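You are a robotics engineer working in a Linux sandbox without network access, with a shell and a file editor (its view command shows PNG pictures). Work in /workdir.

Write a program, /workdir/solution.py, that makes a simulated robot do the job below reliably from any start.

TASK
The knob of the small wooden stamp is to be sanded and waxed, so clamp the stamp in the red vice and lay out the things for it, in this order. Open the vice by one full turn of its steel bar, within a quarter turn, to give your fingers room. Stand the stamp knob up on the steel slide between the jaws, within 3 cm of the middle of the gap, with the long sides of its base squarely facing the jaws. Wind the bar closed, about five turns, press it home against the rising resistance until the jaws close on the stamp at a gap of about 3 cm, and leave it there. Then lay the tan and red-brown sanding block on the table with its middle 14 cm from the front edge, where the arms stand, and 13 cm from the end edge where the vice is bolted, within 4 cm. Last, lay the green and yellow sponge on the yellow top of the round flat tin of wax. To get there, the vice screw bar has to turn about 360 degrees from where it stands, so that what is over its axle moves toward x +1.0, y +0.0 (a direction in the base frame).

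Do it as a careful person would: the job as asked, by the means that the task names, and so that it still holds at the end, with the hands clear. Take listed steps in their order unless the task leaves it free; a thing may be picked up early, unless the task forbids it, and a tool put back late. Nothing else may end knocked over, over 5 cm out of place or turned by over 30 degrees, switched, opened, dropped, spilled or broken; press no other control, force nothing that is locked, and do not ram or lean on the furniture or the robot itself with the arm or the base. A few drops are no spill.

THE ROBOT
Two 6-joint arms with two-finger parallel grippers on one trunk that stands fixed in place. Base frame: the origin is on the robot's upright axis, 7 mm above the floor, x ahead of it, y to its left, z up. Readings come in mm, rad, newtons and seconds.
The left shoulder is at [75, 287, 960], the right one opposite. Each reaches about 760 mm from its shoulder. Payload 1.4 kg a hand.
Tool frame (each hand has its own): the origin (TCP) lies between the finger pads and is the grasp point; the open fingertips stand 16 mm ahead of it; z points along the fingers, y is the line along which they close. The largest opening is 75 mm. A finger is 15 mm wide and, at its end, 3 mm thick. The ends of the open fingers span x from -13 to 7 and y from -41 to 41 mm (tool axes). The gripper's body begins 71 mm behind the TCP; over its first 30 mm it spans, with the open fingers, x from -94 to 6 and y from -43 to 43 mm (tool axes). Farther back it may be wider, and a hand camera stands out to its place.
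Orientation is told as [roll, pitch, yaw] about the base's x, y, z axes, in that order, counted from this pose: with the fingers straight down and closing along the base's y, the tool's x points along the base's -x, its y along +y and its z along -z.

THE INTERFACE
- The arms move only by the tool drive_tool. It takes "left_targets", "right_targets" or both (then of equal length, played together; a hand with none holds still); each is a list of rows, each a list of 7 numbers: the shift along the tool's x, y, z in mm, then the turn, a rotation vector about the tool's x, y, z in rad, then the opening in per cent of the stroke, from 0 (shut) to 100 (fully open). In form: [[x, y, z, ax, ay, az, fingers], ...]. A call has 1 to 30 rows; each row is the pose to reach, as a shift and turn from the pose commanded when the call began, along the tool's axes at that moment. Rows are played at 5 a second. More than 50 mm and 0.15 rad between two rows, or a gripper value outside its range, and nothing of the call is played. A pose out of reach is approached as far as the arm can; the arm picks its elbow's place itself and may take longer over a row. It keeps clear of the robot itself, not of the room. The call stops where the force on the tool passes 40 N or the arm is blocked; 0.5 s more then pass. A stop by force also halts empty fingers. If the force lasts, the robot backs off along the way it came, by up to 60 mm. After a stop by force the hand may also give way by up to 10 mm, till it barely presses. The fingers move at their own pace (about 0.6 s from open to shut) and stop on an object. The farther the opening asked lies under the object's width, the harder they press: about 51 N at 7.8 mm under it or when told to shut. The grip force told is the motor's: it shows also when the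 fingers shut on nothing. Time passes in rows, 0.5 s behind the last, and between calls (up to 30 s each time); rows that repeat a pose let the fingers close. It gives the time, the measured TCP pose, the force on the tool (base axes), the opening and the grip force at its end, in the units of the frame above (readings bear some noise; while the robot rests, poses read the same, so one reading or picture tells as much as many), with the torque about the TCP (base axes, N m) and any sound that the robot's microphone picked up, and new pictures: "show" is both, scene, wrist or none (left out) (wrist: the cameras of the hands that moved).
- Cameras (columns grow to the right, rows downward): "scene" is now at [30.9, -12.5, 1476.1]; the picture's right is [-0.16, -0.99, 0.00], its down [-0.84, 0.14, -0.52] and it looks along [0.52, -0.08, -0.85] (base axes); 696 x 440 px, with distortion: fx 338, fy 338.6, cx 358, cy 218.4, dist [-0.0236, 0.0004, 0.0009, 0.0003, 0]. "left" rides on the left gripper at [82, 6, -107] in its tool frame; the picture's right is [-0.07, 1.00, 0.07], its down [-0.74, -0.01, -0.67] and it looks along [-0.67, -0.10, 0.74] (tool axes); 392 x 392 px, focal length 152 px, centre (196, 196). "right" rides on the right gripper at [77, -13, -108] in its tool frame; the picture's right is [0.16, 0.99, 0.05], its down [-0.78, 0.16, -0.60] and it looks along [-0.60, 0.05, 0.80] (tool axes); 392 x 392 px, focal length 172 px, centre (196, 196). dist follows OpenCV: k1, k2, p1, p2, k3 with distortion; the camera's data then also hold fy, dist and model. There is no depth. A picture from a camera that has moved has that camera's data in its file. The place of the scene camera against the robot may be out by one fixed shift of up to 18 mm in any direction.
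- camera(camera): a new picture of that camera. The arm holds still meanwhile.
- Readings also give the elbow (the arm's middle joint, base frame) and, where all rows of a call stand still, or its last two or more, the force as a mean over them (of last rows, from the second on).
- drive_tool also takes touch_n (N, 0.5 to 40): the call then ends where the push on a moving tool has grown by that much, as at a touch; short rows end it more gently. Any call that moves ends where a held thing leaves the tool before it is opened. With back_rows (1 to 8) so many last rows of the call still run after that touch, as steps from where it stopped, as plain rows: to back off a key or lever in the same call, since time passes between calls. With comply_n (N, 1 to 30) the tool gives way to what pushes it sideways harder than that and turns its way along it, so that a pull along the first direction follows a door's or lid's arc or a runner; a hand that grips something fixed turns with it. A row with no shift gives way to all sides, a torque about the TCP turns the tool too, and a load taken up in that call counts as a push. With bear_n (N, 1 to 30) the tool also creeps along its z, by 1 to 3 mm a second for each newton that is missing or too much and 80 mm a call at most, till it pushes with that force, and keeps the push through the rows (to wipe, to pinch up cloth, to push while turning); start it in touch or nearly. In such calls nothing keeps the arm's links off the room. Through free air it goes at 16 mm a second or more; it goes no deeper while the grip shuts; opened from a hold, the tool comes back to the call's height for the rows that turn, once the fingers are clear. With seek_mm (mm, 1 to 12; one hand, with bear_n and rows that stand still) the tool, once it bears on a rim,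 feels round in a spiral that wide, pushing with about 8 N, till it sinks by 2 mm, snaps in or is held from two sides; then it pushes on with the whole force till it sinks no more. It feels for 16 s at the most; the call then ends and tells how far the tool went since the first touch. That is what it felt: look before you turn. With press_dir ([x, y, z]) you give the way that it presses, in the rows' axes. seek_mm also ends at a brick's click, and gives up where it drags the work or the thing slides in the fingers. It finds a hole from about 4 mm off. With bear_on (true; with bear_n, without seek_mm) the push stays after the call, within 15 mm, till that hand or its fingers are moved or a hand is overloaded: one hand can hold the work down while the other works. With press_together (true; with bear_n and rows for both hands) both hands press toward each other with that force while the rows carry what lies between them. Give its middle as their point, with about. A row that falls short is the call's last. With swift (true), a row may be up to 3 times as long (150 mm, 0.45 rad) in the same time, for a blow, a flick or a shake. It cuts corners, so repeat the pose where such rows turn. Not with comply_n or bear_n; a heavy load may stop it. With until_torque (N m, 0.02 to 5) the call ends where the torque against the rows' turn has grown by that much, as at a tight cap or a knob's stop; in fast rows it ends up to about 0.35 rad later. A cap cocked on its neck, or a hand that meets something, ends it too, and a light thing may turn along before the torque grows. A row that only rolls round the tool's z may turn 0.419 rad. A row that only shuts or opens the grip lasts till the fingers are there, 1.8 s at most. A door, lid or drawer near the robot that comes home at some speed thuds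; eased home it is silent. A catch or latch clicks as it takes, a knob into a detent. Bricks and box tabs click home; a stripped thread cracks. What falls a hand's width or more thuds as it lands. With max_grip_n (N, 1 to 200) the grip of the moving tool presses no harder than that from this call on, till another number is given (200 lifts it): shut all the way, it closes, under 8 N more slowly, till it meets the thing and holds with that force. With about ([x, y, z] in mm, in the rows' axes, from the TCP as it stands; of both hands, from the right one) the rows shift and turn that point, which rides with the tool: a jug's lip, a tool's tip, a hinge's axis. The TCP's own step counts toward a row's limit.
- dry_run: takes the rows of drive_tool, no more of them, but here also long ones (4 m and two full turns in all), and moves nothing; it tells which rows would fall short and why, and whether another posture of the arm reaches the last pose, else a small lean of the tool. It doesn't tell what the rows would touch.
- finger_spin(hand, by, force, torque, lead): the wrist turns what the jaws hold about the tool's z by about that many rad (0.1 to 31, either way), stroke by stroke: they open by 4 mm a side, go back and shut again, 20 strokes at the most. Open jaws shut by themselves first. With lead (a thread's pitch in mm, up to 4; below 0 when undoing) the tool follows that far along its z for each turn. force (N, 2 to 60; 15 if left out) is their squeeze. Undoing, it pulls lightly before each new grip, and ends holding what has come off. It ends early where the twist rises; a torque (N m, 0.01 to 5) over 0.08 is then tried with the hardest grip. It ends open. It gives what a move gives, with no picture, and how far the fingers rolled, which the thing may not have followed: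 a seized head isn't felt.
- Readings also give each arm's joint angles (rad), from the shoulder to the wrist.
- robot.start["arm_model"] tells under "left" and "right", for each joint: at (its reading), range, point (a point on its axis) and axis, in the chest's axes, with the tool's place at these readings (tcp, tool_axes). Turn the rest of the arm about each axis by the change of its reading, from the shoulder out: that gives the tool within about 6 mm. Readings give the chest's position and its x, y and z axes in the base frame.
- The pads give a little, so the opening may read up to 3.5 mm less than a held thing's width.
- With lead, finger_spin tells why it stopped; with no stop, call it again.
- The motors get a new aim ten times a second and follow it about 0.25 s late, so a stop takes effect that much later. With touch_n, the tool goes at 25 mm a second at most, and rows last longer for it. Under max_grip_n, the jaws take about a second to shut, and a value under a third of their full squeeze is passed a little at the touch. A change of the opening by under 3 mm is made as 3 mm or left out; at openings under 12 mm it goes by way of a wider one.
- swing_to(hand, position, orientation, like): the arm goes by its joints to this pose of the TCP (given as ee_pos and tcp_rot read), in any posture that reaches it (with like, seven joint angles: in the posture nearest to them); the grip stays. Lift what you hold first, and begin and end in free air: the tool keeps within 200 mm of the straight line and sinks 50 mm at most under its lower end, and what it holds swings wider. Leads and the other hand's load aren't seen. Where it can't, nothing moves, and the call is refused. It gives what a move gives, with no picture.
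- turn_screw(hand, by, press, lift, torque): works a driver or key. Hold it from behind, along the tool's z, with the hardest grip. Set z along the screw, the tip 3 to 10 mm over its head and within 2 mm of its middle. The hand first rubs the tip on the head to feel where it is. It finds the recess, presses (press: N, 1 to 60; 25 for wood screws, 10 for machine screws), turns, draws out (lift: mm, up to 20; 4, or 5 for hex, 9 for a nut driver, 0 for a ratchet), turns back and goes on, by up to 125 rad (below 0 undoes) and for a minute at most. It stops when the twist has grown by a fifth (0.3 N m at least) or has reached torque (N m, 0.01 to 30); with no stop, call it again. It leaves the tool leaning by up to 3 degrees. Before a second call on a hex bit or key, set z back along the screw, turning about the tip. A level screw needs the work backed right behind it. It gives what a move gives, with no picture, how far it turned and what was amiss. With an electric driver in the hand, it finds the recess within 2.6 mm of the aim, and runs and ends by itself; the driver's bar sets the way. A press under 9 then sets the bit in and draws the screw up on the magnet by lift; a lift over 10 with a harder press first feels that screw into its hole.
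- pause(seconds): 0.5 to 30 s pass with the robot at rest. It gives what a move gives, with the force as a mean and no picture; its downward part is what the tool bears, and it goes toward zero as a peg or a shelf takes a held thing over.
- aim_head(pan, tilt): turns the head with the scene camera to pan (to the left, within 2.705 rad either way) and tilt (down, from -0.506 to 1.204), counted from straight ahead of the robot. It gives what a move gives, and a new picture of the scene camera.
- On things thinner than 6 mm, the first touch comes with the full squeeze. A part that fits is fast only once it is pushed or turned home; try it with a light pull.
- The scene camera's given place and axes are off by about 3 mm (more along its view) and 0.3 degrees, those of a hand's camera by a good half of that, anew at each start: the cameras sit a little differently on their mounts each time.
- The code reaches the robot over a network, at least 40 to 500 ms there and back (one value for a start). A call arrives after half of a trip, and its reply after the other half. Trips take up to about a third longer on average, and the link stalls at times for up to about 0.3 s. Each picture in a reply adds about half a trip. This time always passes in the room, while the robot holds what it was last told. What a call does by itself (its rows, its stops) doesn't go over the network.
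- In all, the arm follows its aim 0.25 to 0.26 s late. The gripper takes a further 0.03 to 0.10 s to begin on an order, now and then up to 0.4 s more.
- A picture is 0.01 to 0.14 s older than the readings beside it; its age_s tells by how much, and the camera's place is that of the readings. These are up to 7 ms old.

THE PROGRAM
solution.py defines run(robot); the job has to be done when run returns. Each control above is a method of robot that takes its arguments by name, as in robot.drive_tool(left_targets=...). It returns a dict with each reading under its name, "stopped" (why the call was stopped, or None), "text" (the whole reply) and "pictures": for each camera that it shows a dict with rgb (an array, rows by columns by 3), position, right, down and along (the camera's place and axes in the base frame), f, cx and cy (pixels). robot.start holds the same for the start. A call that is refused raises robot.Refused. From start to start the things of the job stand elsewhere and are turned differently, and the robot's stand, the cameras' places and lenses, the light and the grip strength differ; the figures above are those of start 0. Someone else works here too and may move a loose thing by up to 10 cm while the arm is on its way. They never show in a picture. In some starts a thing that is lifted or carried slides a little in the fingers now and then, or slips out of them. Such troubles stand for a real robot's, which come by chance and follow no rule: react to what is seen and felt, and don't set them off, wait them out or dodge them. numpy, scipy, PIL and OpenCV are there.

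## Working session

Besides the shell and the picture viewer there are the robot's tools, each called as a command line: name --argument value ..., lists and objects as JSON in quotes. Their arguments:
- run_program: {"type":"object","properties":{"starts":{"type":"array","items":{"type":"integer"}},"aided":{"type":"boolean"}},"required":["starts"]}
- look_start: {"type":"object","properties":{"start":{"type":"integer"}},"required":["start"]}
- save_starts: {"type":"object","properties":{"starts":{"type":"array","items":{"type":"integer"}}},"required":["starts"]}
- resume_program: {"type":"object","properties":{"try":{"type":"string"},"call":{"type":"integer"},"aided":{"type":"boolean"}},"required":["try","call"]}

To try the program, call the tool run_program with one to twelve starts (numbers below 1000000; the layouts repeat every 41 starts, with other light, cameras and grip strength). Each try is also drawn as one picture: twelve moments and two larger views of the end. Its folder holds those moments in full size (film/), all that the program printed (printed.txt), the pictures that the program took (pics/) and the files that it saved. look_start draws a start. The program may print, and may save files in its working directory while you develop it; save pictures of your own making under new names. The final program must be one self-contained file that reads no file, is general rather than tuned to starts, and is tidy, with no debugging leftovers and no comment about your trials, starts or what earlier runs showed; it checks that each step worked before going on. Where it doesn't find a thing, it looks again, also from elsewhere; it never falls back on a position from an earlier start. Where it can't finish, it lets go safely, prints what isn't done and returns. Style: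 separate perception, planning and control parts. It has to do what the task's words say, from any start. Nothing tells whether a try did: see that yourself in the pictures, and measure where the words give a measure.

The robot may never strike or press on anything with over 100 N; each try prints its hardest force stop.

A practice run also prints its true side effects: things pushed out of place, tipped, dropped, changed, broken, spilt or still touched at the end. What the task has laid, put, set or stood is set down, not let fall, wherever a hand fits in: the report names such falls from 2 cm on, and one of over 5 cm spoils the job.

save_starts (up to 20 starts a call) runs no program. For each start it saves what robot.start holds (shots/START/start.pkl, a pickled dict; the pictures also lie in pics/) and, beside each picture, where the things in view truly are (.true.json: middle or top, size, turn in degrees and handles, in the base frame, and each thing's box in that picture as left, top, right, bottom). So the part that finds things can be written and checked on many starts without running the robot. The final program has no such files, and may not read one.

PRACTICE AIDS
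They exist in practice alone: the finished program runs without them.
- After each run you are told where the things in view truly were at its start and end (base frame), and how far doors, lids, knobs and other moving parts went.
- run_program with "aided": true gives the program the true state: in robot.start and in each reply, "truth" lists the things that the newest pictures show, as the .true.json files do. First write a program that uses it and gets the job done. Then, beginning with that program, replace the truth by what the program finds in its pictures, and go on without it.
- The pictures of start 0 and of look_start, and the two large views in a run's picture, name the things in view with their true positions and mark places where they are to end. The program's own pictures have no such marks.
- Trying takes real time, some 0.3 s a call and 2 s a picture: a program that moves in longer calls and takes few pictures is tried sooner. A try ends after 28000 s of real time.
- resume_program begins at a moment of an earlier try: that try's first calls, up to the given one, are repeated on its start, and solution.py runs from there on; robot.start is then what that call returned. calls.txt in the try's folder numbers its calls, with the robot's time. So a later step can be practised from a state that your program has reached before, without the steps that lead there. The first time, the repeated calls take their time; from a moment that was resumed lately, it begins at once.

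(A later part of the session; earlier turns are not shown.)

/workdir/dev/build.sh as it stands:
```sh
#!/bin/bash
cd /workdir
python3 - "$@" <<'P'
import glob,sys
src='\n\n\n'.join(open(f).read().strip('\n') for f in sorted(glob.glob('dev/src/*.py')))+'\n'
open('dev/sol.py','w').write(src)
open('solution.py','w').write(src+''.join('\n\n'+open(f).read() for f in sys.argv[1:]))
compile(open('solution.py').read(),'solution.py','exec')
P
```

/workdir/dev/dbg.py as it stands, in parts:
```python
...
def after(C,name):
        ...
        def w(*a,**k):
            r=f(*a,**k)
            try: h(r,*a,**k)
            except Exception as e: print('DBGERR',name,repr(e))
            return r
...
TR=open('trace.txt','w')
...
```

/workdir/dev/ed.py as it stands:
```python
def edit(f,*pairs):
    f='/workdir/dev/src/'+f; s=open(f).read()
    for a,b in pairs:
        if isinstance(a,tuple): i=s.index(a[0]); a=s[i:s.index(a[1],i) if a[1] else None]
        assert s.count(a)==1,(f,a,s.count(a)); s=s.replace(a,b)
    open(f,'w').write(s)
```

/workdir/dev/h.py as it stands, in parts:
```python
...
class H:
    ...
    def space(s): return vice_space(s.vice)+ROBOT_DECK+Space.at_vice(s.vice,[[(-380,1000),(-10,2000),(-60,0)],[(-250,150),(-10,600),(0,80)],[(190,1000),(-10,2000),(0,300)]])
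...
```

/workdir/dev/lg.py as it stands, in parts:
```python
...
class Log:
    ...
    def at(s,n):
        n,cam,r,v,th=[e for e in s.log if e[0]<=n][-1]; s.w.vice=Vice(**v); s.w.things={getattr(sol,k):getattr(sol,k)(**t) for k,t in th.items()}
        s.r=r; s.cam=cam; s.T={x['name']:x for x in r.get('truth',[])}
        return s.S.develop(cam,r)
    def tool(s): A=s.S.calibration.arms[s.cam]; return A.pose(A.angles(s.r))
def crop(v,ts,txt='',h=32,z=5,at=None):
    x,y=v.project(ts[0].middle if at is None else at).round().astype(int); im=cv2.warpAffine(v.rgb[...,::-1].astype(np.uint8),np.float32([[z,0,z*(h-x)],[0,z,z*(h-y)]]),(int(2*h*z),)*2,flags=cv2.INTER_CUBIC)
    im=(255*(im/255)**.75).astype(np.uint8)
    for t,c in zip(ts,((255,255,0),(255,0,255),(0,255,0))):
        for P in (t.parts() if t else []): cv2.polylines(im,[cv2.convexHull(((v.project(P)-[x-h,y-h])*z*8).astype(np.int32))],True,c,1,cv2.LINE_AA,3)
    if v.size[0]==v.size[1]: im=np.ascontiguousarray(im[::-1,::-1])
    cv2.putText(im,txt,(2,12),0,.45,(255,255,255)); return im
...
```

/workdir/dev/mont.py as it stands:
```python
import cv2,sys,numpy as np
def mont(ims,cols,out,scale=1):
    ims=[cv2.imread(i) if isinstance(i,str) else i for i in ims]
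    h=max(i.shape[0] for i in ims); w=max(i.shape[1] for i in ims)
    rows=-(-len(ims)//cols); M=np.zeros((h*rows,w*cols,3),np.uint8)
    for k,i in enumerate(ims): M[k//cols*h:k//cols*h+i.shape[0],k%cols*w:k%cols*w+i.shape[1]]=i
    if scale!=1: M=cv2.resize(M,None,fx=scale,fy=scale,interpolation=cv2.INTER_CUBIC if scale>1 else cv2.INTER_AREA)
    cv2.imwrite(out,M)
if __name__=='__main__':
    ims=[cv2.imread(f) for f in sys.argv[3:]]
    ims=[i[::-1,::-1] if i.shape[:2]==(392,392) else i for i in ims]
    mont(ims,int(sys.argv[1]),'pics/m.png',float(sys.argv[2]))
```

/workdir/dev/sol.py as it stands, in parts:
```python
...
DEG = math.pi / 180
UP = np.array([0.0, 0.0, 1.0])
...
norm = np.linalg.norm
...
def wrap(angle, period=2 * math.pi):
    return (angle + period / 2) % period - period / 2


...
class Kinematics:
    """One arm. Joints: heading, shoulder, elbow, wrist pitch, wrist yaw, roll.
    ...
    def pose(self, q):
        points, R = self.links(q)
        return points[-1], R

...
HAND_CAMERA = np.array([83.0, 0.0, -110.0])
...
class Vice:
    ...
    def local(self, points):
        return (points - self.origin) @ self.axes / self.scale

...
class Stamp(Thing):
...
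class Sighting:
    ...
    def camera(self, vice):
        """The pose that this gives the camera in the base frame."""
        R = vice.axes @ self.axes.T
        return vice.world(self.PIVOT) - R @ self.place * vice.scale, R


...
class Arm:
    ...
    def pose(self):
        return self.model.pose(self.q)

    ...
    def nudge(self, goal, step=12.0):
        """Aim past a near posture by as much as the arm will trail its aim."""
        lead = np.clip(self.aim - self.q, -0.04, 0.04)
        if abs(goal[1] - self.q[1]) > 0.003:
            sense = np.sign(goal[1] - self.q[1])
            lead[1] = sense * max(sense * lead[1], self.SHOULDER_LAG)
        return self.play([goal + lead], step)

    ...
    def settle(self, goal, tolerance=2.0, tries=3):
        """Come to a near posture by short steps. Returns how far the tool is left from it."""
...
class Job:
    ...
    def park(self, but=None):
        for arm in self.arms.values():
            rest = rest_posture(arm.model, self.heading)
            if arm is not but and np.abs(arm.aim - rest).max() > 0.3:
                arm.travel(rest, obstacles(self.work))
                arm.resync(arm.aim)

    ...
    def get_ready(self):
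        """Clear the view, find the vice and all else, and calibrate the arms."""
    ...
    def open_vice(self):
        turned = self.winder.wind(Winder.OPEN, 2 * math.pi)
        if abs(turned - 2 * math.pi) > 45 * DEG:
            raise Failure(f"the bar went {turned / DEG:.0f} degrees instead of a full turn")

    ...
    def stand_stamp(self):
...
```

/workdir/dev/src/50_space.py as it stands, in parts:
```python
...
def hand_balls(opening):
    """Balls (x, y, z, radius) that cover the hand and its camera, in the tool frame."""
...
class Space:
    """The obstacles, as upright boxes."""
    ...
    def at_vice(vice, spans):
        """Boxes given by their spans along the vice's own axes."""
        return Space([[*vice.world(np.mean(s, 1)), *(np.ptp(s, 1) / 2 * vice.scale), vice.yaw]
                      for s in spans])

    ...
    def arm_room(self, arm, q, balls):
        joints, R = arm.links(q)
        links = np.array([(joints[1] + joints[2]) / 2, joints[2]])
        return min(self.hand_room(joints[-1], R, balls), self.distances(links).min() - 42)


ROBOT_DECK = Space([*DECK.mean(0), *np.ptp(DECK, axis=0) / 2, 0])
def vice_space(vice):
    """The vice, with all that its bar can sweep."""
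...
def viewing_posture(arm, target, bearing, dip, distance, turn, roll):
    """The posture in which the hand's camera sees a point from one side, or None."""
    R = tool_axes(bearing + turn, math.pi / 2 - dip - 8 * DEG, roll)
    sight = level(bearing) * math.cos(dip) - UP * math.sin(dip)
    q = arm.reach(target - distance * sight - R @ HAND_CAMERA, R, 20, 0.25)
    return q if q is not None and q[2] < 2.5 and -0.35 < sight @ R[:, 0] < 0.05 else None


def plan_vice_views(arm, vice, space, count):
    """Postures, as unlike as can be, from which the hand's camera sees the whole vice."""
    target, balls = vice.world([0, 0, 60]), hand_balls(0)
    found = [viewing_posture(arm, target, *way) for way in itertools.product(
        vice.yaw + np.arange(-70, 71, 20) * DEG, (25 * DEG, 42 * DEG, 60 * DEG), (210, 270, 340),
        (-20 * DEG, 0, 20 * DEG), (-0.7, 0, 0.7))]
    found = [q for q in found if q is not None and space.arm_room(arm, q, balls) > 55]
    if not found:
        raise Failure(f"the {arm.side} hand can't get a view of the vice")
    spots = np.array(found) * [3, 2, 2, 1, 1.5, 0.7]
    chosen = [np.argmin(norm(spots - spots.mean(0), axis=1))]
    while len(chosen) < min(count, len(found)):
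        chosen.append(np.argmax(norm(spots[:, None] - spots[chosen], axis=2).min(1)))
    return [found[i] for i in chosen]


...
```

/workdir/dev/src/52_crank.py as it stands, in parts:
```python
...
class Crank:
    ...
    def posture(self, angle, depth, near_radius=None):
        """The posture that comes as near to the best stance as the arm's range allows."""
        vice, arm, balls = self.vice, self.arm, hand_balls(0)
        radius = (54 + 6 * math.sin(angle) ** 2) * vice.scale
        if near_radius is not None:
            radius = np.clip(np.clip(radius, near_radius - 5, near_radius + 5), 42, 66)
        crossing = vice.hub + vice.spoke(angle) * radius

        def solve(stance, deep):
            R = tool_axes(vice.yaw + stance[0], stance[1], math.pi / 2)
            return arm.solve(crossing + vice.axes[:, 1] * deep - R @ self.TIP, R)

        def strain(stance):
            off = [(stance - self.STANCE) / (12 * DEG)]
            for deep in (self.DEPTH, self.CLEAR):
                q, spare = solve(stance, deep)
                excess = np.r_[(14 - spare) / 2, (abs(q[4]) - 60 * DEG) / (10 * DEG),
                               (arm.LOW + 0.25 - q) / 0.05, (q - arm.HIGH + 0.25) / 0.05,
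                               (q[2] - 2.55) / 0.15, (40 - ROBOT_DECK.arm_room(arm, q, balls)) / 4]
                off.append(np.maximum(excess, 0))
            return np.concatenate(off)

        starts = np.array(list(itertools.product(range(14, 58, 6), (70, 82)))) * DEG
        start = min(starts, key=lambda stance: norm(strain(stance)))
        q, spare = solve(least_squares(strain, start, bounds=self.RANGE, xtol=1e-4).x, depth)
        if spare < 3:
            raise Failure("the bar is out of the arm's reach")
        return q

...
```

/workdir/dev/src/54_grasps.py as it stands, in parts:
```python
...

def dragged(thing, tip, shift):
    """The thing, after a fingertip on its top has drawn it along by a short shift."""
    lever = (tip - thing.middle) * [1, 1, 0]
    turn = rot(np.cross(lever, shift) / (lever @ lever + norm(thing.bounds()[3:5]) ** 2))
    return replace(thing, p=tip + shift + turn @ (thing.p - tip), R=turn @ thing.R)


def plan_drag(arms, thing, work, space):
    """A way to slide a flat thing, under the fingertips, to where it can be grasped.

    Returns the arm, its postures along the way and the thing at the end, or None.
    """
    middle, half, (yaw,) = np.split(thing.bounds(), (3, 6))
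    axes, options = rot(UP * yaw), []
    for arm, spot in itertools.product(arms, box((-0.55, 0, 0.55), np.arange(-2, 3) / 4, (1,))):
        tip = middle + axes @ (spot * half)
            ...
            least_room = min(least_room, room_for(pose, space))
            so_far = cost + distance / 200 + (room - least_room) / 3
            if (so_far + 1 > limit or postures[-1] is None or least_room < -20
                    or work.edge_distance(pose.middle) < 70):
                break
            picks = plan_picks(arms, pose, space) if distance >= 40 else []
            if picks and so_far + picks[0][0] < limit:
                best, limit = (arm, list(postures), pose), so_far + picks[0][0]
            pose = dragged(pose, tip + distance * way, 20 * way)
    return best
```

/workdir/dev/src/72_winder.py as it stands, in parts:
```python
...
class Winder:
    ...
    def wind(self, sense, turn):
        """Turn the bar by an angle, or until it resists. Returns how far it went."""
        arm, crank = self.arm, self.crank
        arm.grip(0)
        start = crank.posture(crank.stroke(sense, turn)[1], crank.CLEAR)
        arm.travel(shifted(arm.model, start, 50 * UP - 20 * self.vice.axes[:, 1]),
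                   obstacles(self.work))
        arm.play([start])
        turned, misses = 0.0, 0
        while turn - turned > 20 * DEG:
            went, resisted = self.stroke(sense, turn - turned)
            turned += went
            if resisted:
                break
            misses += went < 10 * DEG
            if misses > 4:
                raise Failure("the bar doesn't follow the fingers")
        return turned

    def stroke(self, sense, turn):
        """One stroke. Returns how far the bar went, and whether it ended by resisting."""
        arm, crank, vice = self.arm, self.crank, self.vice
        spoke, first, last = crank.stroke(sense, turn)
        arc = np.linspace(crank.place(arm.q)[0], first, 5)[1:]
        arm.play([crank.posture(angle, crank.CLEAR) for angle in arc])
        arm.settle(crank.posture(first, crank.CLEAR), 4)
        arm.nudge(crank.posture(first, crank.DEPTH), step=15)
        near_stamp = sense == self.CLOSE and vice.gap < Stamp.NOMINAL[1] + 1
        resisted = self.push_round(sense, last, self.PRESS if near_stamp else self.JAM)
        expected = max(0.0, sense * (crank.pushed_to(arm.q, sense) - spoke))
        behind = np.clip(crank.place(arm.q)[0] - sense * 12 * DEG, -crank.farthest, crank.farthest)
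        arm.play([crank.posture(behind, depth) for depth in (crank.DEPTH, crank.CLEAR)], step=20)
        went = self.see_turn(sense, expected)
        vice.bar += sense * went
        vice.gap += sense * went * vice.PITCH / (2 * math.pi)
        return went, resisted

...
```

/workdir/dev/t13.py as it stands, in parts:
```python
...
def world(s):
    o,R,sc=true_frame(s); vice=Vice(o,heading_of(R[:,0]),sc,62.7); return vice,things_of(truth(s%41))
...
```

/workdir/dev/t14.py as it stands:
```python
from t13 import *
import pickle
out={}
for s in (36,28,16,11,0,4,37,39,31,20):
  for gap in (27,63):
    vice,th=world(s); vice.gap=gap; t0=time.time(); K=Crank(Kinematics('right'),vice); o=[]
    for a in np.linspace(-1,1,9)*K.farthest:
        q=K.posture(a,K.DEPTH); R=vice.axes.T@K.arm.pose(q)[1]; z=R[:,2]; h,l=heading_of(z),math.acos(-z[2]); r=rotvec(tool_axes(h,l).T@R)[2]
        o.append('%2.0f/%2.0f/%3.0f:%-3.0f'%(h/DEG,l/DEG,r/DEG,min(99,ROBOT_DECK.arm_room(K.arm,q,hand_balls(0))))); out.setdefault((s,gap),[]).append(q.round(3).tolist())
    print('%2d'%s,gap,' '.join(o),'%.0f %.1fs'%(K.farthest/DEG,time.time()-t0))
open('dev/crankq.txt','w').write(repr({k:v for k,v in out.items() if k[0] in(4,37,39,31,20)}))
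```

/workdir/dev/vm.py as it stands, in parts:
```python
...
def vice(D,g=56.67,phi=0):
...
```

```bash
cd /workdir && python3 - <<'E'
import sys; sys.path.insert(0,'dev')
from ed import edit
edit('52_crank.py',("radius = (54 + 6 * math.sin(angle) ** 2) * vice.scale","radius = 62 * math.cos(angle) ** 2 + 60 * vice.scale * math.sin(angle) ** 2"),
("near_radius + 5), 42, 66)","near_radius + 5), 52, 68)"))
edit('72_winder.py',("""        arm.nudge(crank.posture(first, crank.DEPTH), step=15)
""","""        arm.settle(crank.posture(first, crank.DEPTH), 4, 1)
"""),
("""            if resisted:
                break
            misses += went < 10 * DEG
""","""            if resisted and sense == self.CLOSE and self.vice.gap < Stamp.NOMINAL[1]:
                break
            misses += resisted or went < 10 * DEG
"""))
E
dev/build.sh; python3 dev/t14.py; for s in 21 19; do grep -n "stamp" runs/020_start$s/printed.txt | cut -c1-150; done; grep "set_down\|carry" runs/020_start21/trace.txt | head -22 | cut -c1-170
```

```text
36 27 25/79/ 90:99  38/80/ 90:99  47/82/ 90:99  55/84/ 90:99  56/83/ 90:99  56/83/ 90:99  52/84/ 90:99  44/85/ 90:99  33/85/ 90:99  106 0.3s
36 63 25/79/ 90:99  36/80/ 90:99  46/82/ 90:99  53/83/ 90:99  54/83/ 90:99  54/83/ 90:99  51/85/ 90:99  42/85/ 90:99  32/85/ 90:99  106 0.3s
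28 27 40/81/ 90:99  50/82/ 90:99  58/84/ 90:99  58/84/ 90:99  58/84/ 90:99  58/84/ 90:99  58/84/ 90:99  56/83/ 90:99  46/85/ 90:99  106 0.2s
28 63 40/81/ 90:99  50/82/ 90:99  56/84/ 90:99  56/84/ 90:99  56/84/ 90:99  56/84/ 90:99  56/84/ 90:99  55/84/ 90:99  46/85/ 90:99  106 0.2s
16 27 42/82/ 90:99  51/81/ 90:99  50/81/ 90:99  50/81/ 90:99  50/81/ 90:99  50/81/ 90:99  50/81/ 90:99  51/81/ 90:99  46/86/ 90:99  108 0.3s
16 63 38/82/ 90:99  47/82/ 90:99  48/79/ 90:99  48/79/ 90:99  48/79/ 90:99  48/79/ 90:99  48/79/ 90:99  49/80/ 90:99  42/86/ 90:99  110 0.3s
11 27 58/84/ 90:99  58/84/ 90:99  58/84/ 90:99  58/84/ 90:99  58/84/ 90:99  58/84/ 90:99  58/84/ 90:99  58/84/ 90:99  58/84/ 90:99  118 0.2s
11 63 58/84/ 90:99  58/84/ 90:99  58/84/ 90:99  58/84/ 90:99  58/84/ 90:99  58/84/ 90:99  58/84/ 90:99  58/84/ 90:99  58/84/ 90:99  118 0.2s
 0 27 55/83/ 90:99  55/83/ 90:99  55/83/ 90:99  55/83/ 90:99  54/83/ 90:99  55/83/ 90:99  55/83/ 90:99  55/83/ 90:99  55/83/ 90:99  118 0.2s
 0 63 53/83/ 90:99  53/83/ 90:99  53/82/ 90:99  52/82/ 90:99  52/82/ 90:99  52/82/ 90:99  53/82/ 90:99  53/83/ 90:99  53/83/ 90:99  118 0.2s
 4 27 60/67/ 90:73  63/68/ 90:65  66/71/ 90:54  69/73/ 90:39  75/67/ 90:38  73/66/ 90:38  66/70/ 90:40  63/68/ 90:52  60/67/ 90:65  118 0.3s
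 4 63 65/70/ 90:99  65/71/ 90:94  64/72/ 90:71  62/73/ 90:44  66/68/ 90:39  63/68/ 90:39  60/70/ 90:49  61/69/ 90:72  63/68/ 90:95  118 0.3s
37 27 60/67/ 90:94  63/68/ 90:84  65/71/ 90:70  67/74/ 90:51  69/71/ 90:39  66/71/ 90:40  65/71/ 90:55  63/68/ 90:70  60/67/ 90:86  118 0.3s
37 63 65/69/ 90:99  65/71/ 90:99  64/72/ 90:87  62/72/ 90:60  61/72/ 90:42  60/71/ 90:47  61/70/ 90:65  61/69/ 90:89  62/68/ 90:99  118 0.3s
39 27 62/76/ 90:81  64/74/ 90:64  70/72/ 90:56  71/70/ 90:50  71/73/ 90:47  70/73/ 90:66  66/76/ 90:71  61/82/ 90:63  58/82/ 90:75  118 0.3s
39 63 60/76/ 90:60  63/75/ 90:44  67/70/ 90:40  69/68/ 90:40  68/66/ 90:61  67/70/ 90:67  63/73/ 90:74  59/79/ 90:61  56/82/ 90:57  118 0.5s
31 27 49/71/ 90:99  50/69/ 90:99  52/68/ 90:85  54/67/ 90:61  55/67/ 90:54  54/67/ 90:61  52/68/ 90:82  50/69/ 90:99  49/71/ 90:99  118 0.3s
31 63 53/68/ 90:99  55/67/ 90:99  58/66/ 90:98  60/67/ 90:81  61/67/ 90:75  60/67/ 90:81  58/66/ 90:97  55/67/ 90:99  53/68/ 90:99  118 0.4s
20 27 52/68/ 90:66  55/67/ 90:43  45/78/ 90:31  75/73/ 90:40  79/69/ 90:38  76/68/ 90:38  70/69/ 90:40  58/66/ 90:40  52/68/ 90:61  118 0.3s
20 63 57/66/ 90:80  60/67/ 90:65  63/68/ 90:52  66/71/ 90:40  69/71/ 90:40  66/71/ 90:40  63/68/ 90:46  60/67/ 90:59  57/66/ 90:77  118 0.3s
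4:#94 find stamp [-134  148    0] y87 t0 err[ 7 -2 -4] -0 t0
5:#97  conf stamp q0.87 m108 w0.79 [-136  150    2] y87 t0 err[ 5  0 -2] 0 t0
6:#101  conf stamp q0.78 m118 w0.76 [-138  154    1] y88 t0 err[ 3  4 -3] 1 t0
7:#110 TAKE stamp right cost 7.5 True width 29.4 of 31
9:#129 SET stamp True [  5 -41  70] y-0 t8 err[3 2 5] -11 t0 off [5.  1.6 6.2]
11:#132  conf stamp q0.88 m111 w0.42 [  7 -45  62] y11 t1 err[ 7 -7 -3] -0 t0
15:#449  conf stamp q0.81 m92 w0.68 [ 5 -7 63] y9 t6 err[ 6 -3 -3] -0 t5
4:#94 find stamp [-148   53    0] y-79 t0 err[ 5 -8 -1] 3 t0
5:#97  conf stamp q0.82 m97 w0.74 [-150   53    1] y-82 t0 err[ 3 -7  0] 0 t0
6:#101  conf stamp q0.74 m109 w0.74 [-148   51    1] y-85 t0 err[ 5 -9  0] -2 t0
7:#113 TAKE stamp right cost 5.8 True width 28.9 of 32
9:#136 SET stamp True [ -3 -45  62] y0 t9 err[ 8  1 -2] -5 t3 off [ 1.9  1.2 -3.8]
11:#139  conf stamp q0.84 m105 w0.57 [ -8 -51  62] y4 t3 err[ 7 -7 -2] -2 t3
15:#423  conf stamp q0.88 m91 w0.62 [ -9 -16  62] y7 t3 err[ 5 -9 -1] -3 t2
#111 r travel<carry<deliver [-25.8 -28.6 219.1] aim [ 3.9 -2.1 -2.7] dq [ -5  28 -42  14   0   3] w 29.4 F [ 0.6 -0.3 -1. ] sp 8
#112 r nudge<settle<carry [-22.2 -31.2 213.9] aim [ 3.7 -1.7 -1.1] dq [ -4  29 -49  17   0   0] w 29.4 F [ 0.2 -0.2 -0.8] sp 6
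#114 r nudge<settle<set_down [-15.5 -32.  197.9] aim [ 2.5  0.5 -5.7] dq [ -1  27 -34  13   2   9] w 29.4 F [ 0.7 -0.1 -1.1] sp 8
#115 r nudge<settle<set_down [-12.1 -27.6 169.4] aim [ 4.  -0.2  5.2] dq [ -4  15 -41   9   5  10] w 29.4 F [-0.3  0.2 -0. ] sp 10
#116 r nudge<settle<set_down [ -5.3 -24.9 173.7] aim [ 3.6 -2.4 -5.4] dq [ -6  17 -10  -8   4   7] w 29.4 F [ 2.3 -0.1 -1.4] sp 10
#117 r nudge<settle<set_down [ -0.2 -28.2 145.6] aim [ 1.8 -0.6 -4.9] dq [-3 10 -2 -7  5  8] w 29.4 F [ 1.8  0.1 -1.1] sp 13
#118 r nudge<settle<set_down [ -2.8 -35.5 126.8] aim [ 3.   0.2 18.3] dq [ -3 -24  -2 -14   6   1] w 29.4 F [-1.6  0.5  2.1] sp 19
#119 r trim<settle<set_down [ -2.1 -34.6 133.2] aim [ 3.6 -0.  18.9] dq [  0 -15 -20  -3  -4  -5] w 29.4 F [-2.2  0.1  2.2] sp 20
#120 r set_down<deliver<bring [ -0.8 -34.3 135. ] aim [ 2.7 -0.5 12. ] dq [ -1 -14   1 -18  -3  -7] w 29.4 F [-0.5 -0.   1.3] sp 20
#121 r set_down<deliver<bring [  0.6 -34.6 136.1] aim [ 1.5 -0.1  6.9] dq [  0 -14  15 -24  -3  -7] w 29.4 F [ 0.5 -0.1  0.8] sp 20
#122 r set_down<deliver<bring [  0.9 -33.8 133.3] aim [ 1.3 -1.   5.7] dq [ -1 -13  16 -23  -3  -9] w 29.4 F [ 0.6 -0.1  0.6] sp 21
#123 r set_down<deliver<bring [  0.4 -34.2 128.6] aim [ 1.9 -0.5  6.4] dq [ -1 -11  12 -24  -1  -9] w 29.4 F [ 0.7 -0.   0.6] sp 22
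#124 r set_down<deliver<bring [  1.7 -33.8 130.2] aim [ 0.7 -0.8  0.9] dq [ -1  -9  24 -29  -1  -9] w 29.4 F [ 1.7 -0.1 -0. ] sp 22
#125 r set_down<deliver<bring [  2.2 -32.4 131. ] aim [ 1.8 -1.8  9.1] dq [ -3 -12   2 -11  -2  -5] w 29.4 F [-0.5 -0.1  1. ] sp 22
#126 r grip<set_down<deliver [  1.9 -33.9 130.4] aim [ 2.1 -0.3  9.8] dq [ -1 -12   2 -15  -2  -4] w 41.3 F [-0.4  0.   1.1] sp 22
#523 l travel<carry<lay_down [-252.4  127.2   62.5] aim [ 0.5 -1.5 -2.3] dq [ -3   7   8 -23   6  -4] w 61.8 F [ 2.3 -1.5 -2.1] sp 194
#525 l nudge<settle<set_down [-252.1  126.1   46.5] aim [-0.2 -0.7 -2.8] dq [ -4   7   8 -19   7  -6] w 61.8 F [ 2.1 -1.3 -2. ] sp 198
#526 l nudge<settle<set_down [-253.7  126.2   32.9] aim [ 0.6 -0.6 -3. ] dq [ -4  10   5 -19  14 -12] w 61.8 F [ 2.6 -1.4 -2.5] sp 203
#527 l trim<settle<set_down [-252.4  127.    33.1] aim [ 1.3 -2.3 -0.7] dq [-5  9 -7 -6 10 -8] w 61.8 F [ 1.6 -0.8 -1.7] sp 204
#528 l trim<settle<set_down [-252.8  126.6   33.2] aim [ 2.4 -3.6  1.3] dq [ -5   8 -14  -1   9  -5] w 61.8 F [ 1.2 -0.5 -1.2] sp 204
#529 l trim<settle<set_down [-250.4  123.8   35.7] aim [ 1.1 -2.1  0.8] dq [-4  3 -3 -8  7 -1] w 61.8 F [ 0.9 -0.4 -0.7] sp 200
#530 l set_down<lay_down<deliver [-249.9  124.7   34.3] aim [-1.2 -1.1 -3.5] dq [ -4   8   6 -15   2   2] w 61.8 F [ 2.  -1.4 -2.1] sp 202
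```

```bash
cd /workdir && for s in 21 19 28; do sed -n 7,11p runs/020_start$s/printed.txt | cut -c1-190; done; cat > dev/t27.py <<'E'
from lg import *
ims=[]
for d,ns in [(a.split(':')[0],a.split(':')[1].split(',')) for a in sys.argv[1:]]:
    g=Log(d)
    for n in ns:
        v=g.at(int(n)); T=g.T.get('grade stamp'); print(d,n,T and (T['yaw'],T['tilt']),'vice %.1f'%(g.w.vice.yaw/DEG))
        p,R=g.tool(); near=norm(p-T['centre'])<60 if T else True
        ims.append(crop(v,[],d+' '+n,h=60 if near else 45,z=3 if near else 4,at=p-25*UP if near else np.array(T['centre'])))
mont(ims,min(len(ims),3),'pics/m.png',1)
E
python3 dev/t27.py 020_start21:113,132 020_start19:116,139 020_start28:110,130
```

```text
#110 TAKE stamp right cost 7.5 True width 29.4 of 31
#113  held q0.95 m104 [-20 -42 150] y-0 t11 err[ 9 -7 -4] -0 t11 (array([-6.1, -0.8, -4.5]), array([ 1.3, -0.6, -2.5]))
#129 SET stamp True [  5 -41  70] y-0 t8 err[3 2 5] -11 t0 off [5.  1.6 6.2]
#132  sight 61.9+-0.4 q0.68 tracked 62.4
#132  conf stamp q0.88 m111 w0.42 [  7 -45  62] y11 t1 err[ 7 -7 -3] -0 t0
#113 TAKE stamp right cost 5.8 True width 28.9 of 32
#117  held q0.61 m76 [ -4 -26 147] y-3 t5 err[12 -1 -5] -6 t5 (array([-1.8, -1.8, -0.2]), array([-0.6, -7. ,  7.6]))
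#136 SET stamp True [ -3 -45  62] y0 t9 err[ 8  1 -2] -5 t3 off [ 1.9  1.2 -3.8]
#139  sight 62.8+-0.3 q0.70 tracked 62.2
#139  conf stamp q0.84 m105 w0.57 [ -8 -51  62] y4 t3 err[ 7 -7 -2] -2 t3
#106 TAKE stamp right cost 6.6 True width 29.8 of 31
#110  held q0.77 m99 [-22 -40 153] y0 t11 err[-2  6  2] 0 t11 (array([-3.8, -0. , -3.3]), array([-0.3,  1. ,  0.2]))
#127 SET stamp True [ -5 -46  72] y1 t12 err[-8 14 10] 7 t3 off [-0.2  1.4  5.5]
#130  sight 62.8+-0.3 q0.74 tracked 63.0
#130  conf stamp q0.78 m79 w0.66 [ -8 -49  63] y-5 t3 err[-4  7  2] 1 t3
020_start21 113 (4.0, 11) vice 4.0
020_start21 132 (15.0, 0) vice 4.0
020_start19 116 (-85.0, 0) vice -2.5
020_start19 139 (3.0, 3) vice -2.5
020_start28 110 (179.0, 11) vice -1.1
020_start28 130 (173.0, 3) vice -1.1
```

View /workdir/pics/m.png

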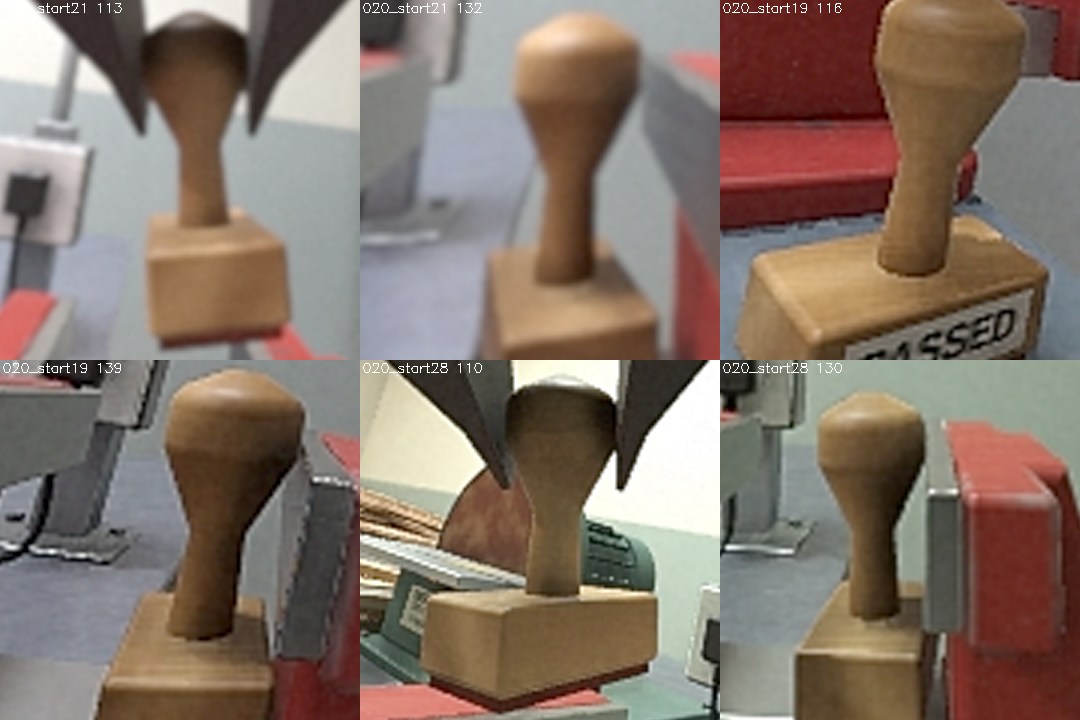

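```bash
cd /workdir && python3 - <<'E'
import sys; sys.path.insert(0,'dev')
from ed import edit
edit('54_grasps.py',(('def dragged(','def plan_drag'),''),
("pose = dragged(pose, tip + distance * way, 20 * way)","pose = replace(pose, p=pose.p + 20 * way)"))
edit('50_space.py',(('def plan_vice_views','    spots = np.array(found)'),'''def plan_vice_views(arm, vice, space, count):
    """Postures, as unlike as can be, from which the hand's camera sees the whole vice."""
    target, balls, found = vice.world([0, 0, 60]), hand_balls(0), []
    for distance in (210, 270, 340, 390, 440, 500):
        if distance > 340 and len(found) > 6 * count:
            break
        for bearing, dip, turn, roll in itertools.product(
                vice.yaw + np.arange(-70, 71, 20) * DEG, (25 * DEG, 42 * DEG, 60 * DEG),
                (-20 * DEG, 0, 20 * DEG), (-0.7, 0, 0.7)):
            q = viewing_posture(arm, target, bearing, dip, distance, turn, roll)
            if q is not None and space.arm_room(arm, q, balls) > 55:
                found.append(q)
    if not found:
        return []
'''))
E
cat > dev/e10.py <<'E'
@after(Arm,'play')
def _(r,s,*a,**k):
    j=G['job']; f=sys._getframe(2); who=[]
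    while f: who.append(f.f_code.co_name); f=f.f_back
    if 'set_down' in who and 'stand_stamp' in who:
        v=j.work.vice; T={x['name']:x for x in j.link.robot.camera(camera=s.side)['truth']}; st=T.get('grade stamp')
        if st: print('   S',v.local(np.array(st['centre'])),'foot %.0f'%(st['foot_top_z'][0]-G['T']['vice screw bar']['centre'][2]-15.5*v.scale),'y%.0f t%d'%(wrap(st['yaw']-v.yaw/DEG,180),st['tilt']),file=TR,flush=True)
def _run(robot):
    j=Job(robot); j.get_ready(); j.open_vice(); j.stand_stamp(); j.park()
E
dev/build.sh dev/dbg.py dev/e10.py; python3 - <<'E'
import sys; sys.path.insert(0,'/workdir/dev')
from t13 import *
for s in range(41):
    vice,th=world(s); sp=vice_space(vice)+ROBOT_DECK+Space.at_vice(vice,[[(-380,1000),(-8,2000),(-60,0)]])
    A=Kinematics('left'); print(s,[int(norm(A.pose(q)[0]+A.pose(q)[1]@HAND_CAMERA-vice.world([0,0,60]))) for q in plan_vice_views(A,vice,sp,5)],end=' ') if s in (4,20,31,37,39,36,16) else 0
E
```

```text
4 [389, 440, 440, 440, 439] 16 [340, 390, 389, 389, 390] 20 [390, 440, 440, 439, 389] 31 [499, 500, 390, 500, 440] 36 [339, 270, 270, 340, 340] 37 [440, 500, 499, 499, 440] 39 [340, 390, 389, 340, 270] 
```

run_program --starts '[4,21,37,20,27,16]' --aided true

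```text
start 4: the program ran to its end; ended at 208 s after 154 calls; force stops 0; side effects: none; picture: runs/021_start4/film.png
truly, at the start (base frame, mm): vice screw bar middle [249.0, -577.0, 788.0], turned to 3400.0 degrees (shut 0.0, open 200.0); grade stamp middle [335.0, -263.0, 781.0], turned 44.0 degrees; vice jaw middle [299.0, -527.0, 811.0], slid to 54.0 (shut 0.0, open 76.0); sanding block middle [537.0, -321.0, 760.0], turned 80.0 degrees; right front corner of the table top [330.0, -182.0, 745.0], turned -135.0 degrees; scouring sponge middle [448.0, -166.0, 760.0]; tin of table wax middle [344.0, -86.0, 755.0], turned -141.0 degrees
truly, at the end (base frame, mm): vice screw bar middle [245.0, -581.0, 788.0], turned to 3756.2 degrees (shut 0.0, open 200.0); grade stamp middle [304.0, -522.0, 840.0], turned 135.0 degrees; vice jaw middle [295.0, -531.0, 811.0], slid to 59.7 (shut 0.0, open 76.0); sanding block middle [537.0, -321.0, 760.0], turned 80.0 degrees; right front corner of the table top [330.0, -182.0, 745.0], turned -135.0 degrees; scouring sponge middle [448.0, -166.0, 760.0]; tin of table wax middle [344.0, -86.0, 755.0], turned -141.0 degrees
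truly, parts that move: vice screw bar turns from 0 (shut) to 200 (open) degrees: 3400 at the start, 3400 to 3756.2 on the way, 3756.2 at the end; vice jaw slides from 0 (shut) to 76 (open) mm: 54 at the start, 54 to 59.7 on the way, 59.7 at the end; sander switch turns from -22 (shut) to 22 (open) degrees: -22 at the start, -22 to -22 on the way, -22 at the end; moisture meter power key slides from 0 (shut) to 1 (open) mm: -0 at the start, -0 to -0 on the way, -0 at the end; sanding disc turns from 0 (shut) to 360 (open) degrees: 0 at the start, 0 to 0 on the way, 0 at the end
#36 ready n10 scale 0.951 gap 56.8 bar -22 [-372.   -8.] [1.6 4.8 4.1]
[139+0 c1.6 F3 3529+8][140+0 c1.4 F3 3667+10][56+0 c1.8 F2 3727+6][25+0 c1.3 F3 3756+1]
#97 wound 359 gap 62.8 Fmed 2.0 [ 2.2 -1.1  1.5  2.6  2.7  3.2]
#100 find stamp [-172  165    0] y88 t0 err[1 4 3] -2 t0
#103  conf stamp q0.97 m58 w0.91 [-174  164    1] y89 t0 err[-1  4  4] -1 t0
#107  conf stamp q1.00 m69 w0.90 [-174  165    1] y88 t0 err[-1  5  4] -1 t0
#114 TAKE stamp right cost 0.7 True width 27.2 of 29
#116  held q0.82 m49 [  0 -30 155] y0 t6 err[1 4 5] -0 t8 (array([-1.7,  0.1,  0.7]), array([ 0.6, -1.1, -0.4]))
#131 SET stamp True [  2 -48  66] y-0 t8 err[6 6 6] -1 t0 off [ 0.1 -1.9  1.5]
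#134  sight 62.3+-0.4 q0.72 tracked 62.8
#134  conf stamp q0.51 m64 w0.26 None
#137  sight 63.1+-0.4 q0.71 tracked 62.8
#137  conf stamp q0.44 m46 w0.65 [  5 -48  63] y-1 t2 err[5 1 4] -2 t0
#139 cpu 26

start 21: the program ran to its end; ended at 243 s after 161 calls; force stops 0; side effects: none; picture: runs/021_start21/film.png
truly, at the start (base frame, mm): vice screw bar middle [706.0, -217.0, 864.0], turned to 3400.0 degrees (shut 0.0, open 200.0); grade stamp middle [547.0, 60.0, 856.0], turned 91.0 degrees; vice jaw middle [701.0, -139.0, 889.0], slid to 59.1 (shut 0.0, open 83.0); sanding block middle [765.0, 254.0, 831.0], turned -73.0 degrees; right front corner of the table top [435.0, 130.0, 816.0], turned -86.0 degrees; scouring sponge middle [524.0, 250.0, 833.0]; tin of table wax middle [369.0, 208.0, 827.0], turned -121.0 degrees; moisture meter middle [599.0, 414.0, 830.0], turned -87.0 degrees
truly, at the end (base frame, mm): vice screw bar middle [707.0, -223.0, 864.0], turned to 3750.8 degrees (shut 0.0, open 200.0); grade stamp middle [707.0, -124.0, 920.0], turned 5.0 degrees; vice jaw middle [701.0, -145.0, 889.0], slid to 65.2 (shut 0.0, open 83.0); sanding block middle [765.0, 254.0, 831.0], turned -73.0 degrees; right front corner of the table top [435.0, 130.0, 816.0], turned -86.0 degrees; scouring sponge middle [524.0, 250.0, 833.0]; tin of table wax middle [369.0, 208.0, 827.0], turned -121.0 degrees
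truly, parts that move: vice screw bar turns from 0 (shut) to 200 (open) degrees: 3400 at the start, 3400 to 3750.8 on the way, 3750.8 at the end; vice jaw slides from 0 (shut) to 83 (open) mm: 59.1 at the start, 59.1 to 65.2 on the way, 65.2 at the end; sander switch turns from -22 (shut) to 22 (open) degrees: -22 at the start, -22 to -22 on the way, -22 at the end; moisture meter power key slides from 0 (shut) to 2 (open) mm: -0 at the start, -0 to -0 on the way, -0 at the end
#35 ready n11 scale 1.044 gap 56.6 bar -22 [-372.   -8.] [ 6.8 -3.7 -3.1]
[138+0 c1.5 F3 3535+2][143+0 c1.8 F4 3678+2][40+0 c1.7 F3 3717+2][39+0 c3.1 F2 3751+7]
#99 wound 360 gap 62.6 Fmed 2.1 [ 2.4 -1.3  1.4  2.3  2.1  1.6]
#102 find stamp [-134  148    0] y87 t0 err[ 6 -3 -4] 0 t0
#105  conf stamp q0.83 m98 w0.74 [-137  153    2] y88 t0 err[ 3  3 -2] 1 t0
#109  conf stamp q0.80 m126 w0.77 [-137  154    1] y88 t0 err[ 2  4 -3] 1 t0
#119 TAKE stamp right cost 7.4 True width 29.4 of 31
#122  held q0.95 m108 [-24 -37 150] y1 t9 err[ 8 -8 -3] -0 t9 (array([-2.4,  0.7, -6. ]), array([-0.1,  0.8, -0.7]))
#139 SET stamp True [  5 -44  68] y-0 t8 err[ 3 -2  2] -1 t0 off [ 5.3 -0.7  3.7]
#142  sight 62.5+-0.4 q0.61 tracked 62.6
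#142  conf stamp q0.95 m116 w0.54 [  5 -44  63] y0 t1 err[ 6 -8 -3] -1 t0
#144 cpu 23

start 37: the program ran to its end; ended at 222 s after 160 calls; force stops 0; side effects: none; picture: runs/021_start37/film.png
truly, at the start (base frame, mm): vice screw bar middle [228.0, -605.0, 781.0], turned to 3400.0 degrees (shut 0.0, open 200.0); grade stamp middle [366.0, -359.0, 774.0], turned -159.0 degrees; vice jaw middle [282.0, -560.0, 804.0], slid to 53.6 (shut 0.0, open 76.0); sanding block middle [453.0, -415.0, 752.0], turned 175.0 degrees; right front corner of the table top [343.0, -222.0, 738.0], turned -141.0 degrees; scouring sponge middle [475.0, -197.0, 753.0]; tin of table wax middle [421.0, -96.0, 748.0], turned -140.0 degrees
truly, at the end (base frame, mm): vice screw bar middle [223.0, -609.0, 781.0], turned to 3758.5 degrees (shut 0.0, open 200.0); grade stamp middle [287.0, -557.0, 833.0], turned -49.0 degrees; vice jaw middle [278.0, -564.0, 804.0], slid to 59.2 (shut 0.0, open 76.0); sanding block middle [453.0, -415.0, 752.0], turned 175.0 degrees; right front corner of the table top [343.0, -222.0, 738.0], turned -141.0 degrees; scouring sponge middle [475.0, -197.0, 753.0]; tin of table wax middle [421.0, -96.0, 748.0], turned -140.0 degrees
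truly, parts that move: vice screw bar turns from 0 (shut) to 200 (open) degrees: 3400 at the start, 3400 to 3758.5 on the way, 3758.5 at the end; vice jaw slides from 0 (shut) to 76 (open) mm: 53.6 at the start, 53.6 to 59.2 on the way, 59.2 at the end; sander switch turns from -22 (shut) to 22 (open) degrees: -22 at the start, -22 to -22 on the way, -22 at the end; moisture meter power key slides from 0 (shut) to 1 (open) mm: -0 at the start, -0 to -0 on the way, -0 at the end
#36 ready n10 scale 0.948 gap 57.0 bar -18 [-370.   -6.] [18.7  0.1  1.2]
[143+0 c1.8 F3 3539+6][142+0 c1.3 F3 3681+6][44+0 c2.2 F3 3725+6][33+0 c1.7 F3 3758+5]
#100 wound 362 gap 63.1 Fmed 1.8 [0.1 0.9 2.9 2.  2.5 2.4]
#103 find stamp [-107  149    0] y69 t0 err[17  1  0] -2 t0
#106  conf stamp q0.83 m60 w0.83 [-108  149    0] y70 t0 err[17  1  0] -1 t0
#110  conf stamp q0.74 m70 w0.84 [-108  147   -1] y71 t0 err[16  1  0] 0 t0
#115 TAKE stamp right cost 0.8 True width 26.9 of 28
#118  held q0.84 m77 [ -3 -31 151] y-2 t9 err[20  2 -2] -2 t9 (array([-2.7,  0.3,  0.9]), array([-2.2,  0.1,  2.7]))
#135 SET stamp True [  5 -48  61] y-0 t8 err[26  1 -2] -1 t1 off [ 2.6 -4.2 -3. ]
#138  sight 63.2+-0.3 q0.74 tracked 63.1
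#138  conf stamp q0.50 m50 w0.27 None
#141  sight 62.8+-0.4 q0.72 tracked 63.1
#141  conf stamp q0.43 m35 w0.28 None
#143 cpu 25

start 20: the program ran to its end; ended at 220 s after 159 calls; force stops 0; side effects: none; picture: runs/021_start20/film.png
truly, at the start (base frame, mm): vice screw bar middle [305.0, -562.0, 799.0], turned to 3400.0 degrees (shut 0.0, open 200.0); grade stamp middle [379.0, -251.0, 791.0], turned 81.0 degrees; vice jaw middle [354.0, -509.0, 822.0], slid to 54.7 (shut 0.0, open 77.0); sanding block middle [548.0, -371.0, 768.0], turned -127.0 degrees; right front corner of the table top [371.0, -158.0, 755.0], turned -133.0 degrees; scouring sponge middle [528.0, -172.0, 770.0]; tin of table wax middle [470.0, -55.0, 765.0], turned -38.0 degrees
truly, at the end (base frame, mm): vice screw bar middle [301.0, -566.0, 799.0], turned to 3752.9 degrees (shut 0.0, open 200.0); grade stamp middle [364.0, -504.0, 851.0], turned 137.0 degrees; vice jaw middle [350.0, -513.0, 822.0], slid to 60.4 (shut 0.0, open 77.0); sanding block middle [548.0, -371.0, 768.0], turned -127.0 degrees; right front corner of the table top [371.0, -158.0, 755.0], turned -133.0 degrees; scouring sponge middle [528.0, -172.0, 770.0]; tin of table wax middle [470.0, -55.0, 765.0], turned -38.0 degrees
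truly, parts that move: vice screw bar turns from 0 (shut) to 200 (open) degrees: 3400 at the start, 3400 to 3752.9 on the way, 3752.9 at the end; vice jaw slides from 0 (shut) to 77 (open) mm: 54.7 at the start, 54.7 to 60.4 on the way, 60.4 at the end; sander switch turns from -22 (shut) to 22 (open) degrees: -22 at the start, -22 to -22 on the way, -22 at the end
#36 ready n11 scale 0.964 gap 56.9 bar -22 [-372.   -8.] [-3.7  0.4  1.9]
[139+0 c1.7 F3 3531+6][141+0 c1.2 F3 3672+5][53+0 c2.2 F3 3726+5][22+0 c1.8 F3 3753+0]
#100 wound 355 gap 62.8 Fmed 1.9 [ 2.5 -0.5  2.6  3.   1.7  1.8]
#103 find stamp [-166  157    0] y-57 t0 err[-3  0  2] -2 t0
#106  conf stamp q0.98 m64 w0.87 [-166  158    0] y-57 t0 err[-2  0  1] -2 t0
#110  conf stamp q1.00 m83 w0.88 [-165  158   -1] y-57 t0 err[-1 -1  1] -2 t0
#120 TAKE stamp right cost 0.6 True width 27.3 of 29
#122  held q0.90 m76 [  0 -35 150] y-0 t9 err[-5 -1 -1] -1 t9 (array([-0.9, -0. ,  1.2]), array([-0.6,  1.1,  0.2]))
#138 SET stamp True [  4 -46  61] y0 t8 err[-2  2  0] -1 t0 off [ 3.3 -1.9 -3. ]
#141  sight 62.9+-0.4 q0.77 tracked 62.8
#141  conf stamp q0.74 m71 w0.32 [  8 -44  62] y-3 t2 err[ 0 -3  1] -4 t0
#143 cpu 22

start 27: the program ran to its end; ended at 242 s after 161 calls; force stops 0; side effects: none; picture: runs/021_start27/film.png
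truly, at the start (base frame, mm): vice screw bar middle [726.0, -123.0, 868.0], turned to 3400.0 degrees (shut 0.0, open 200.0); grade stamp middle [511.0, 156.0, 860.0], turned -15.0 degrees; vice jaw middle [717.0, -46.0, 893.0], slid to 59.0 (shut 0.0, open 83.0); sanding block middle [737.0, 282.0, 835.0], turned 82.0 degrees; right front corner of the table top [444.0, 215.0, 820.0], turned -84.0 degrees; scouring sponge middle [535.0, 235.0, 837.0]; tin of table wax middle [399.0, 317.0, 831.0], turned 174.0 degrees; moisture meter middle [639.0, 453.0, 834.0], turned -109.0 degrees
truly, at the end (base frame, mm): vice screw bar middle [726.0, -129.0, 868.0], turned to 3755.0 degrees (shut 0.0, open 200.0); grade stamp middle [707.0, -41.0, 924.0], turned 5.0 degrees; vice jaw middle [718.0, -52.0, 893.0], slid to 65.1 (shut 0.0, open 83.0); sanding block middle [737.0, 282.0, 835.0], turned 82.0 degrees; right front corner of the table top [444.0, 215.0, 820.0], turned -84.0 degrees; scouring sponge middle [535.0, 235.0, 837.0]; tin of table wax middle [399.0, 317.0, 831.0], turned 174.0 degrees
truly, parts that move: vice screw bar turns from 0 (shut) to 200 (open) degrees: 3400 at the start, 3400 to 3755 on the way, 3755 at the end; vice jaw slides from 0 (shut) to 83 (open) mm: 59 at the start, 59 to 65.1 on the way, 65.1 at the end; sander switch turns from -22 (shut) to 22 (open) degrees: -22 at the start, -22 to -22 on the way, -22 at the end; moisture meter power key slides from 0 (shut) to 2 (open) mm: -0 at the start, -0 to -0 on the way, -0 at the end
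#35 ready n11 scale 1.042 gap 56.5 bar -18 [-370.   -6.] [-2.1 -3.6 -0.7]
[134+0 c1.2 F3 3534+3][144+0 c2.7 F3 3679+2][36+0 c1.4 F3 3713+3][46+0 c4.0 F3 3755+7]
#99 wound 360 gap 62.5 Fmed 2.3 [ 2.6 -0.8  2.7  2.2  2.3  2.1]
#102 find stamp [-178  161    0] y-19 t0 err[-4 -3 -2] 2 t0
#106  conf stamp q0.72 m89 w0.83 [-175  160    0] y-22 t0 err[-1 -3 -2] -0 t0
#111  conf stamp q0.63 m100 w0.78 [-175  158    2] y-22 t0 err[-1 -5  1] -1 t0
#120 TAKE stamp right cost 5.7 True width 29.9 of 31
#122  held q0.77 m98 [-23 -34 148] y1 t10 err[ 5 -1 -2] -1 t10 (array([0.8, 1.6, 2.7]), array([-1.7, -1.5,  1.9]))
#139 SET stamp True [ -3 -46  66] y1 t12 err[-2  5  3] 2 t1 off [ 1.9  0.9 -0.7]
#142  sight 62.1+-0.3 q0.71 tracked 62.5
#142  conf stamp q0.83 m114 w0.62 [-10 -49  63] y-1 t2 err[-2 -3  0] 0 t1
#144 cpu 25

start 16: the program ran to its end; ended at 234 s after 160 calls; force stops 0; side effects: none; picture: runs/021_start16/film.png
truly, at the start (base frame, mm): vice screw bar middle [711.0, -267.0, 875.0], turned to 3400.0 degrees (shut 0.0, open 200.0); grade stamp middle [505.0, -17.0, 867.0], turned -144.0 degrees; vice jaw middle [709.0, -188.0, 900.0], slid to 59.6 (shut 0.0, open 84.0); sanding block middle [696.0, 178.0, 841.0], turned -96.0 degrees; right front corner of the table top [452.0, 95.0, 827.0], turned -88.0 degrees; scouring sponge middle [541.0, 200.0, 844.0]; tin of table wax middle [350.0, 255.0, 838.0], turned 89.0 degrees; moisture meter middle [755.0, 337.0, 840.0], turned -63.0 degrees
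truly, at the end (base frame, mm): vice screw bar middle [711.0, -273.0, 875.0], turned to 3748.0 degrees (shut 0.0, open 200.0); grade stamp middle [703.0, -182.0, 932.0], turned -180.0 degrees; vice jaw middle [709.0, -194.0, 900.0], slid to 65.7 (shut 0.0, open 84.0); sanding block middle [696.0, 178.0, 841.0], turned -96.0 degrees; right front corner of the table top [452.0, 95.0, 827.0], turned -88.0 degrees; scouring sponge middle [541.0, 200.0, 844.0]; tin of table wax middle [350.0, 255.0, 838.0], turned 89.0 degrees
truly, parts that move: vice screw bar turns from 0 (shut) to 200 (open) degrees: 3400 at the start, 3400 to 3748 on the way, 3748 at the end; vice jaw slides from 0 (shut) to 84 (open) mm: 59.6 at the start, 59.6 to 65.7 on the way, 65.7 at the end; sander switch turns from -22 (shut) to 22 (open) degrees: -22 at the start, -22 to -22 on the way, -22 at the end; moisture meter power key slides from 0 (shut) to 2 (open) mm: -0 at the start, -0 to -0 on the way, -0 at the end
#35 ready n11 scale 1.059 gap 56.5 bar -22 [-370.   -8.] [ -0.  -12.4   0.4]
[139+0 c1.6 F3 3538-1][137+0 c1.5 F3 3677-2][47+0 c1.6 F2 3721-0][33+0 c2.6 F2 3748+6]
#96 wound 356 gap 62.4 Fmed 2.0 [ 2.5 -0.6  1.4  2.1  2.4  2.3]
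#99 find stamp [-189  111    0] y32 t0 err[  2 -11  -1] -4 t0
#102  conf stamp q0.90 m95 w0.80 [-190  119    1] y34 t0 err[ 1 -3  0] -1 t0
#108  conf stamp q0.88 m127 w0.83 [-191  119    1] y34 t0 err[ 0 -2  0] -1 t0
#118 TAKE stamp right cost 4.5 True width 29.9 of 32
#121  held q0.77 m85 [  7 -33 150] y-0 t15 err[  3 -12   1] -2 t15 (array([-4.2, -0.8, -0.9]), array([ 0.4, -0.3, -0.2]))
#138 SET stamp True [ -6 -43  64] y1 t9 err[-2 -2  2] 0 t1 off [-0.7  3.4 -1.2]
#141  sight 62.7+-0.4 q0.59 tracked 62.4
#141  conf stamp q0.82 m113 w0.56 [ -7 -49  64] y-2 t2 err[  0 -12   3] -1 t1
#143 cpu 24
```

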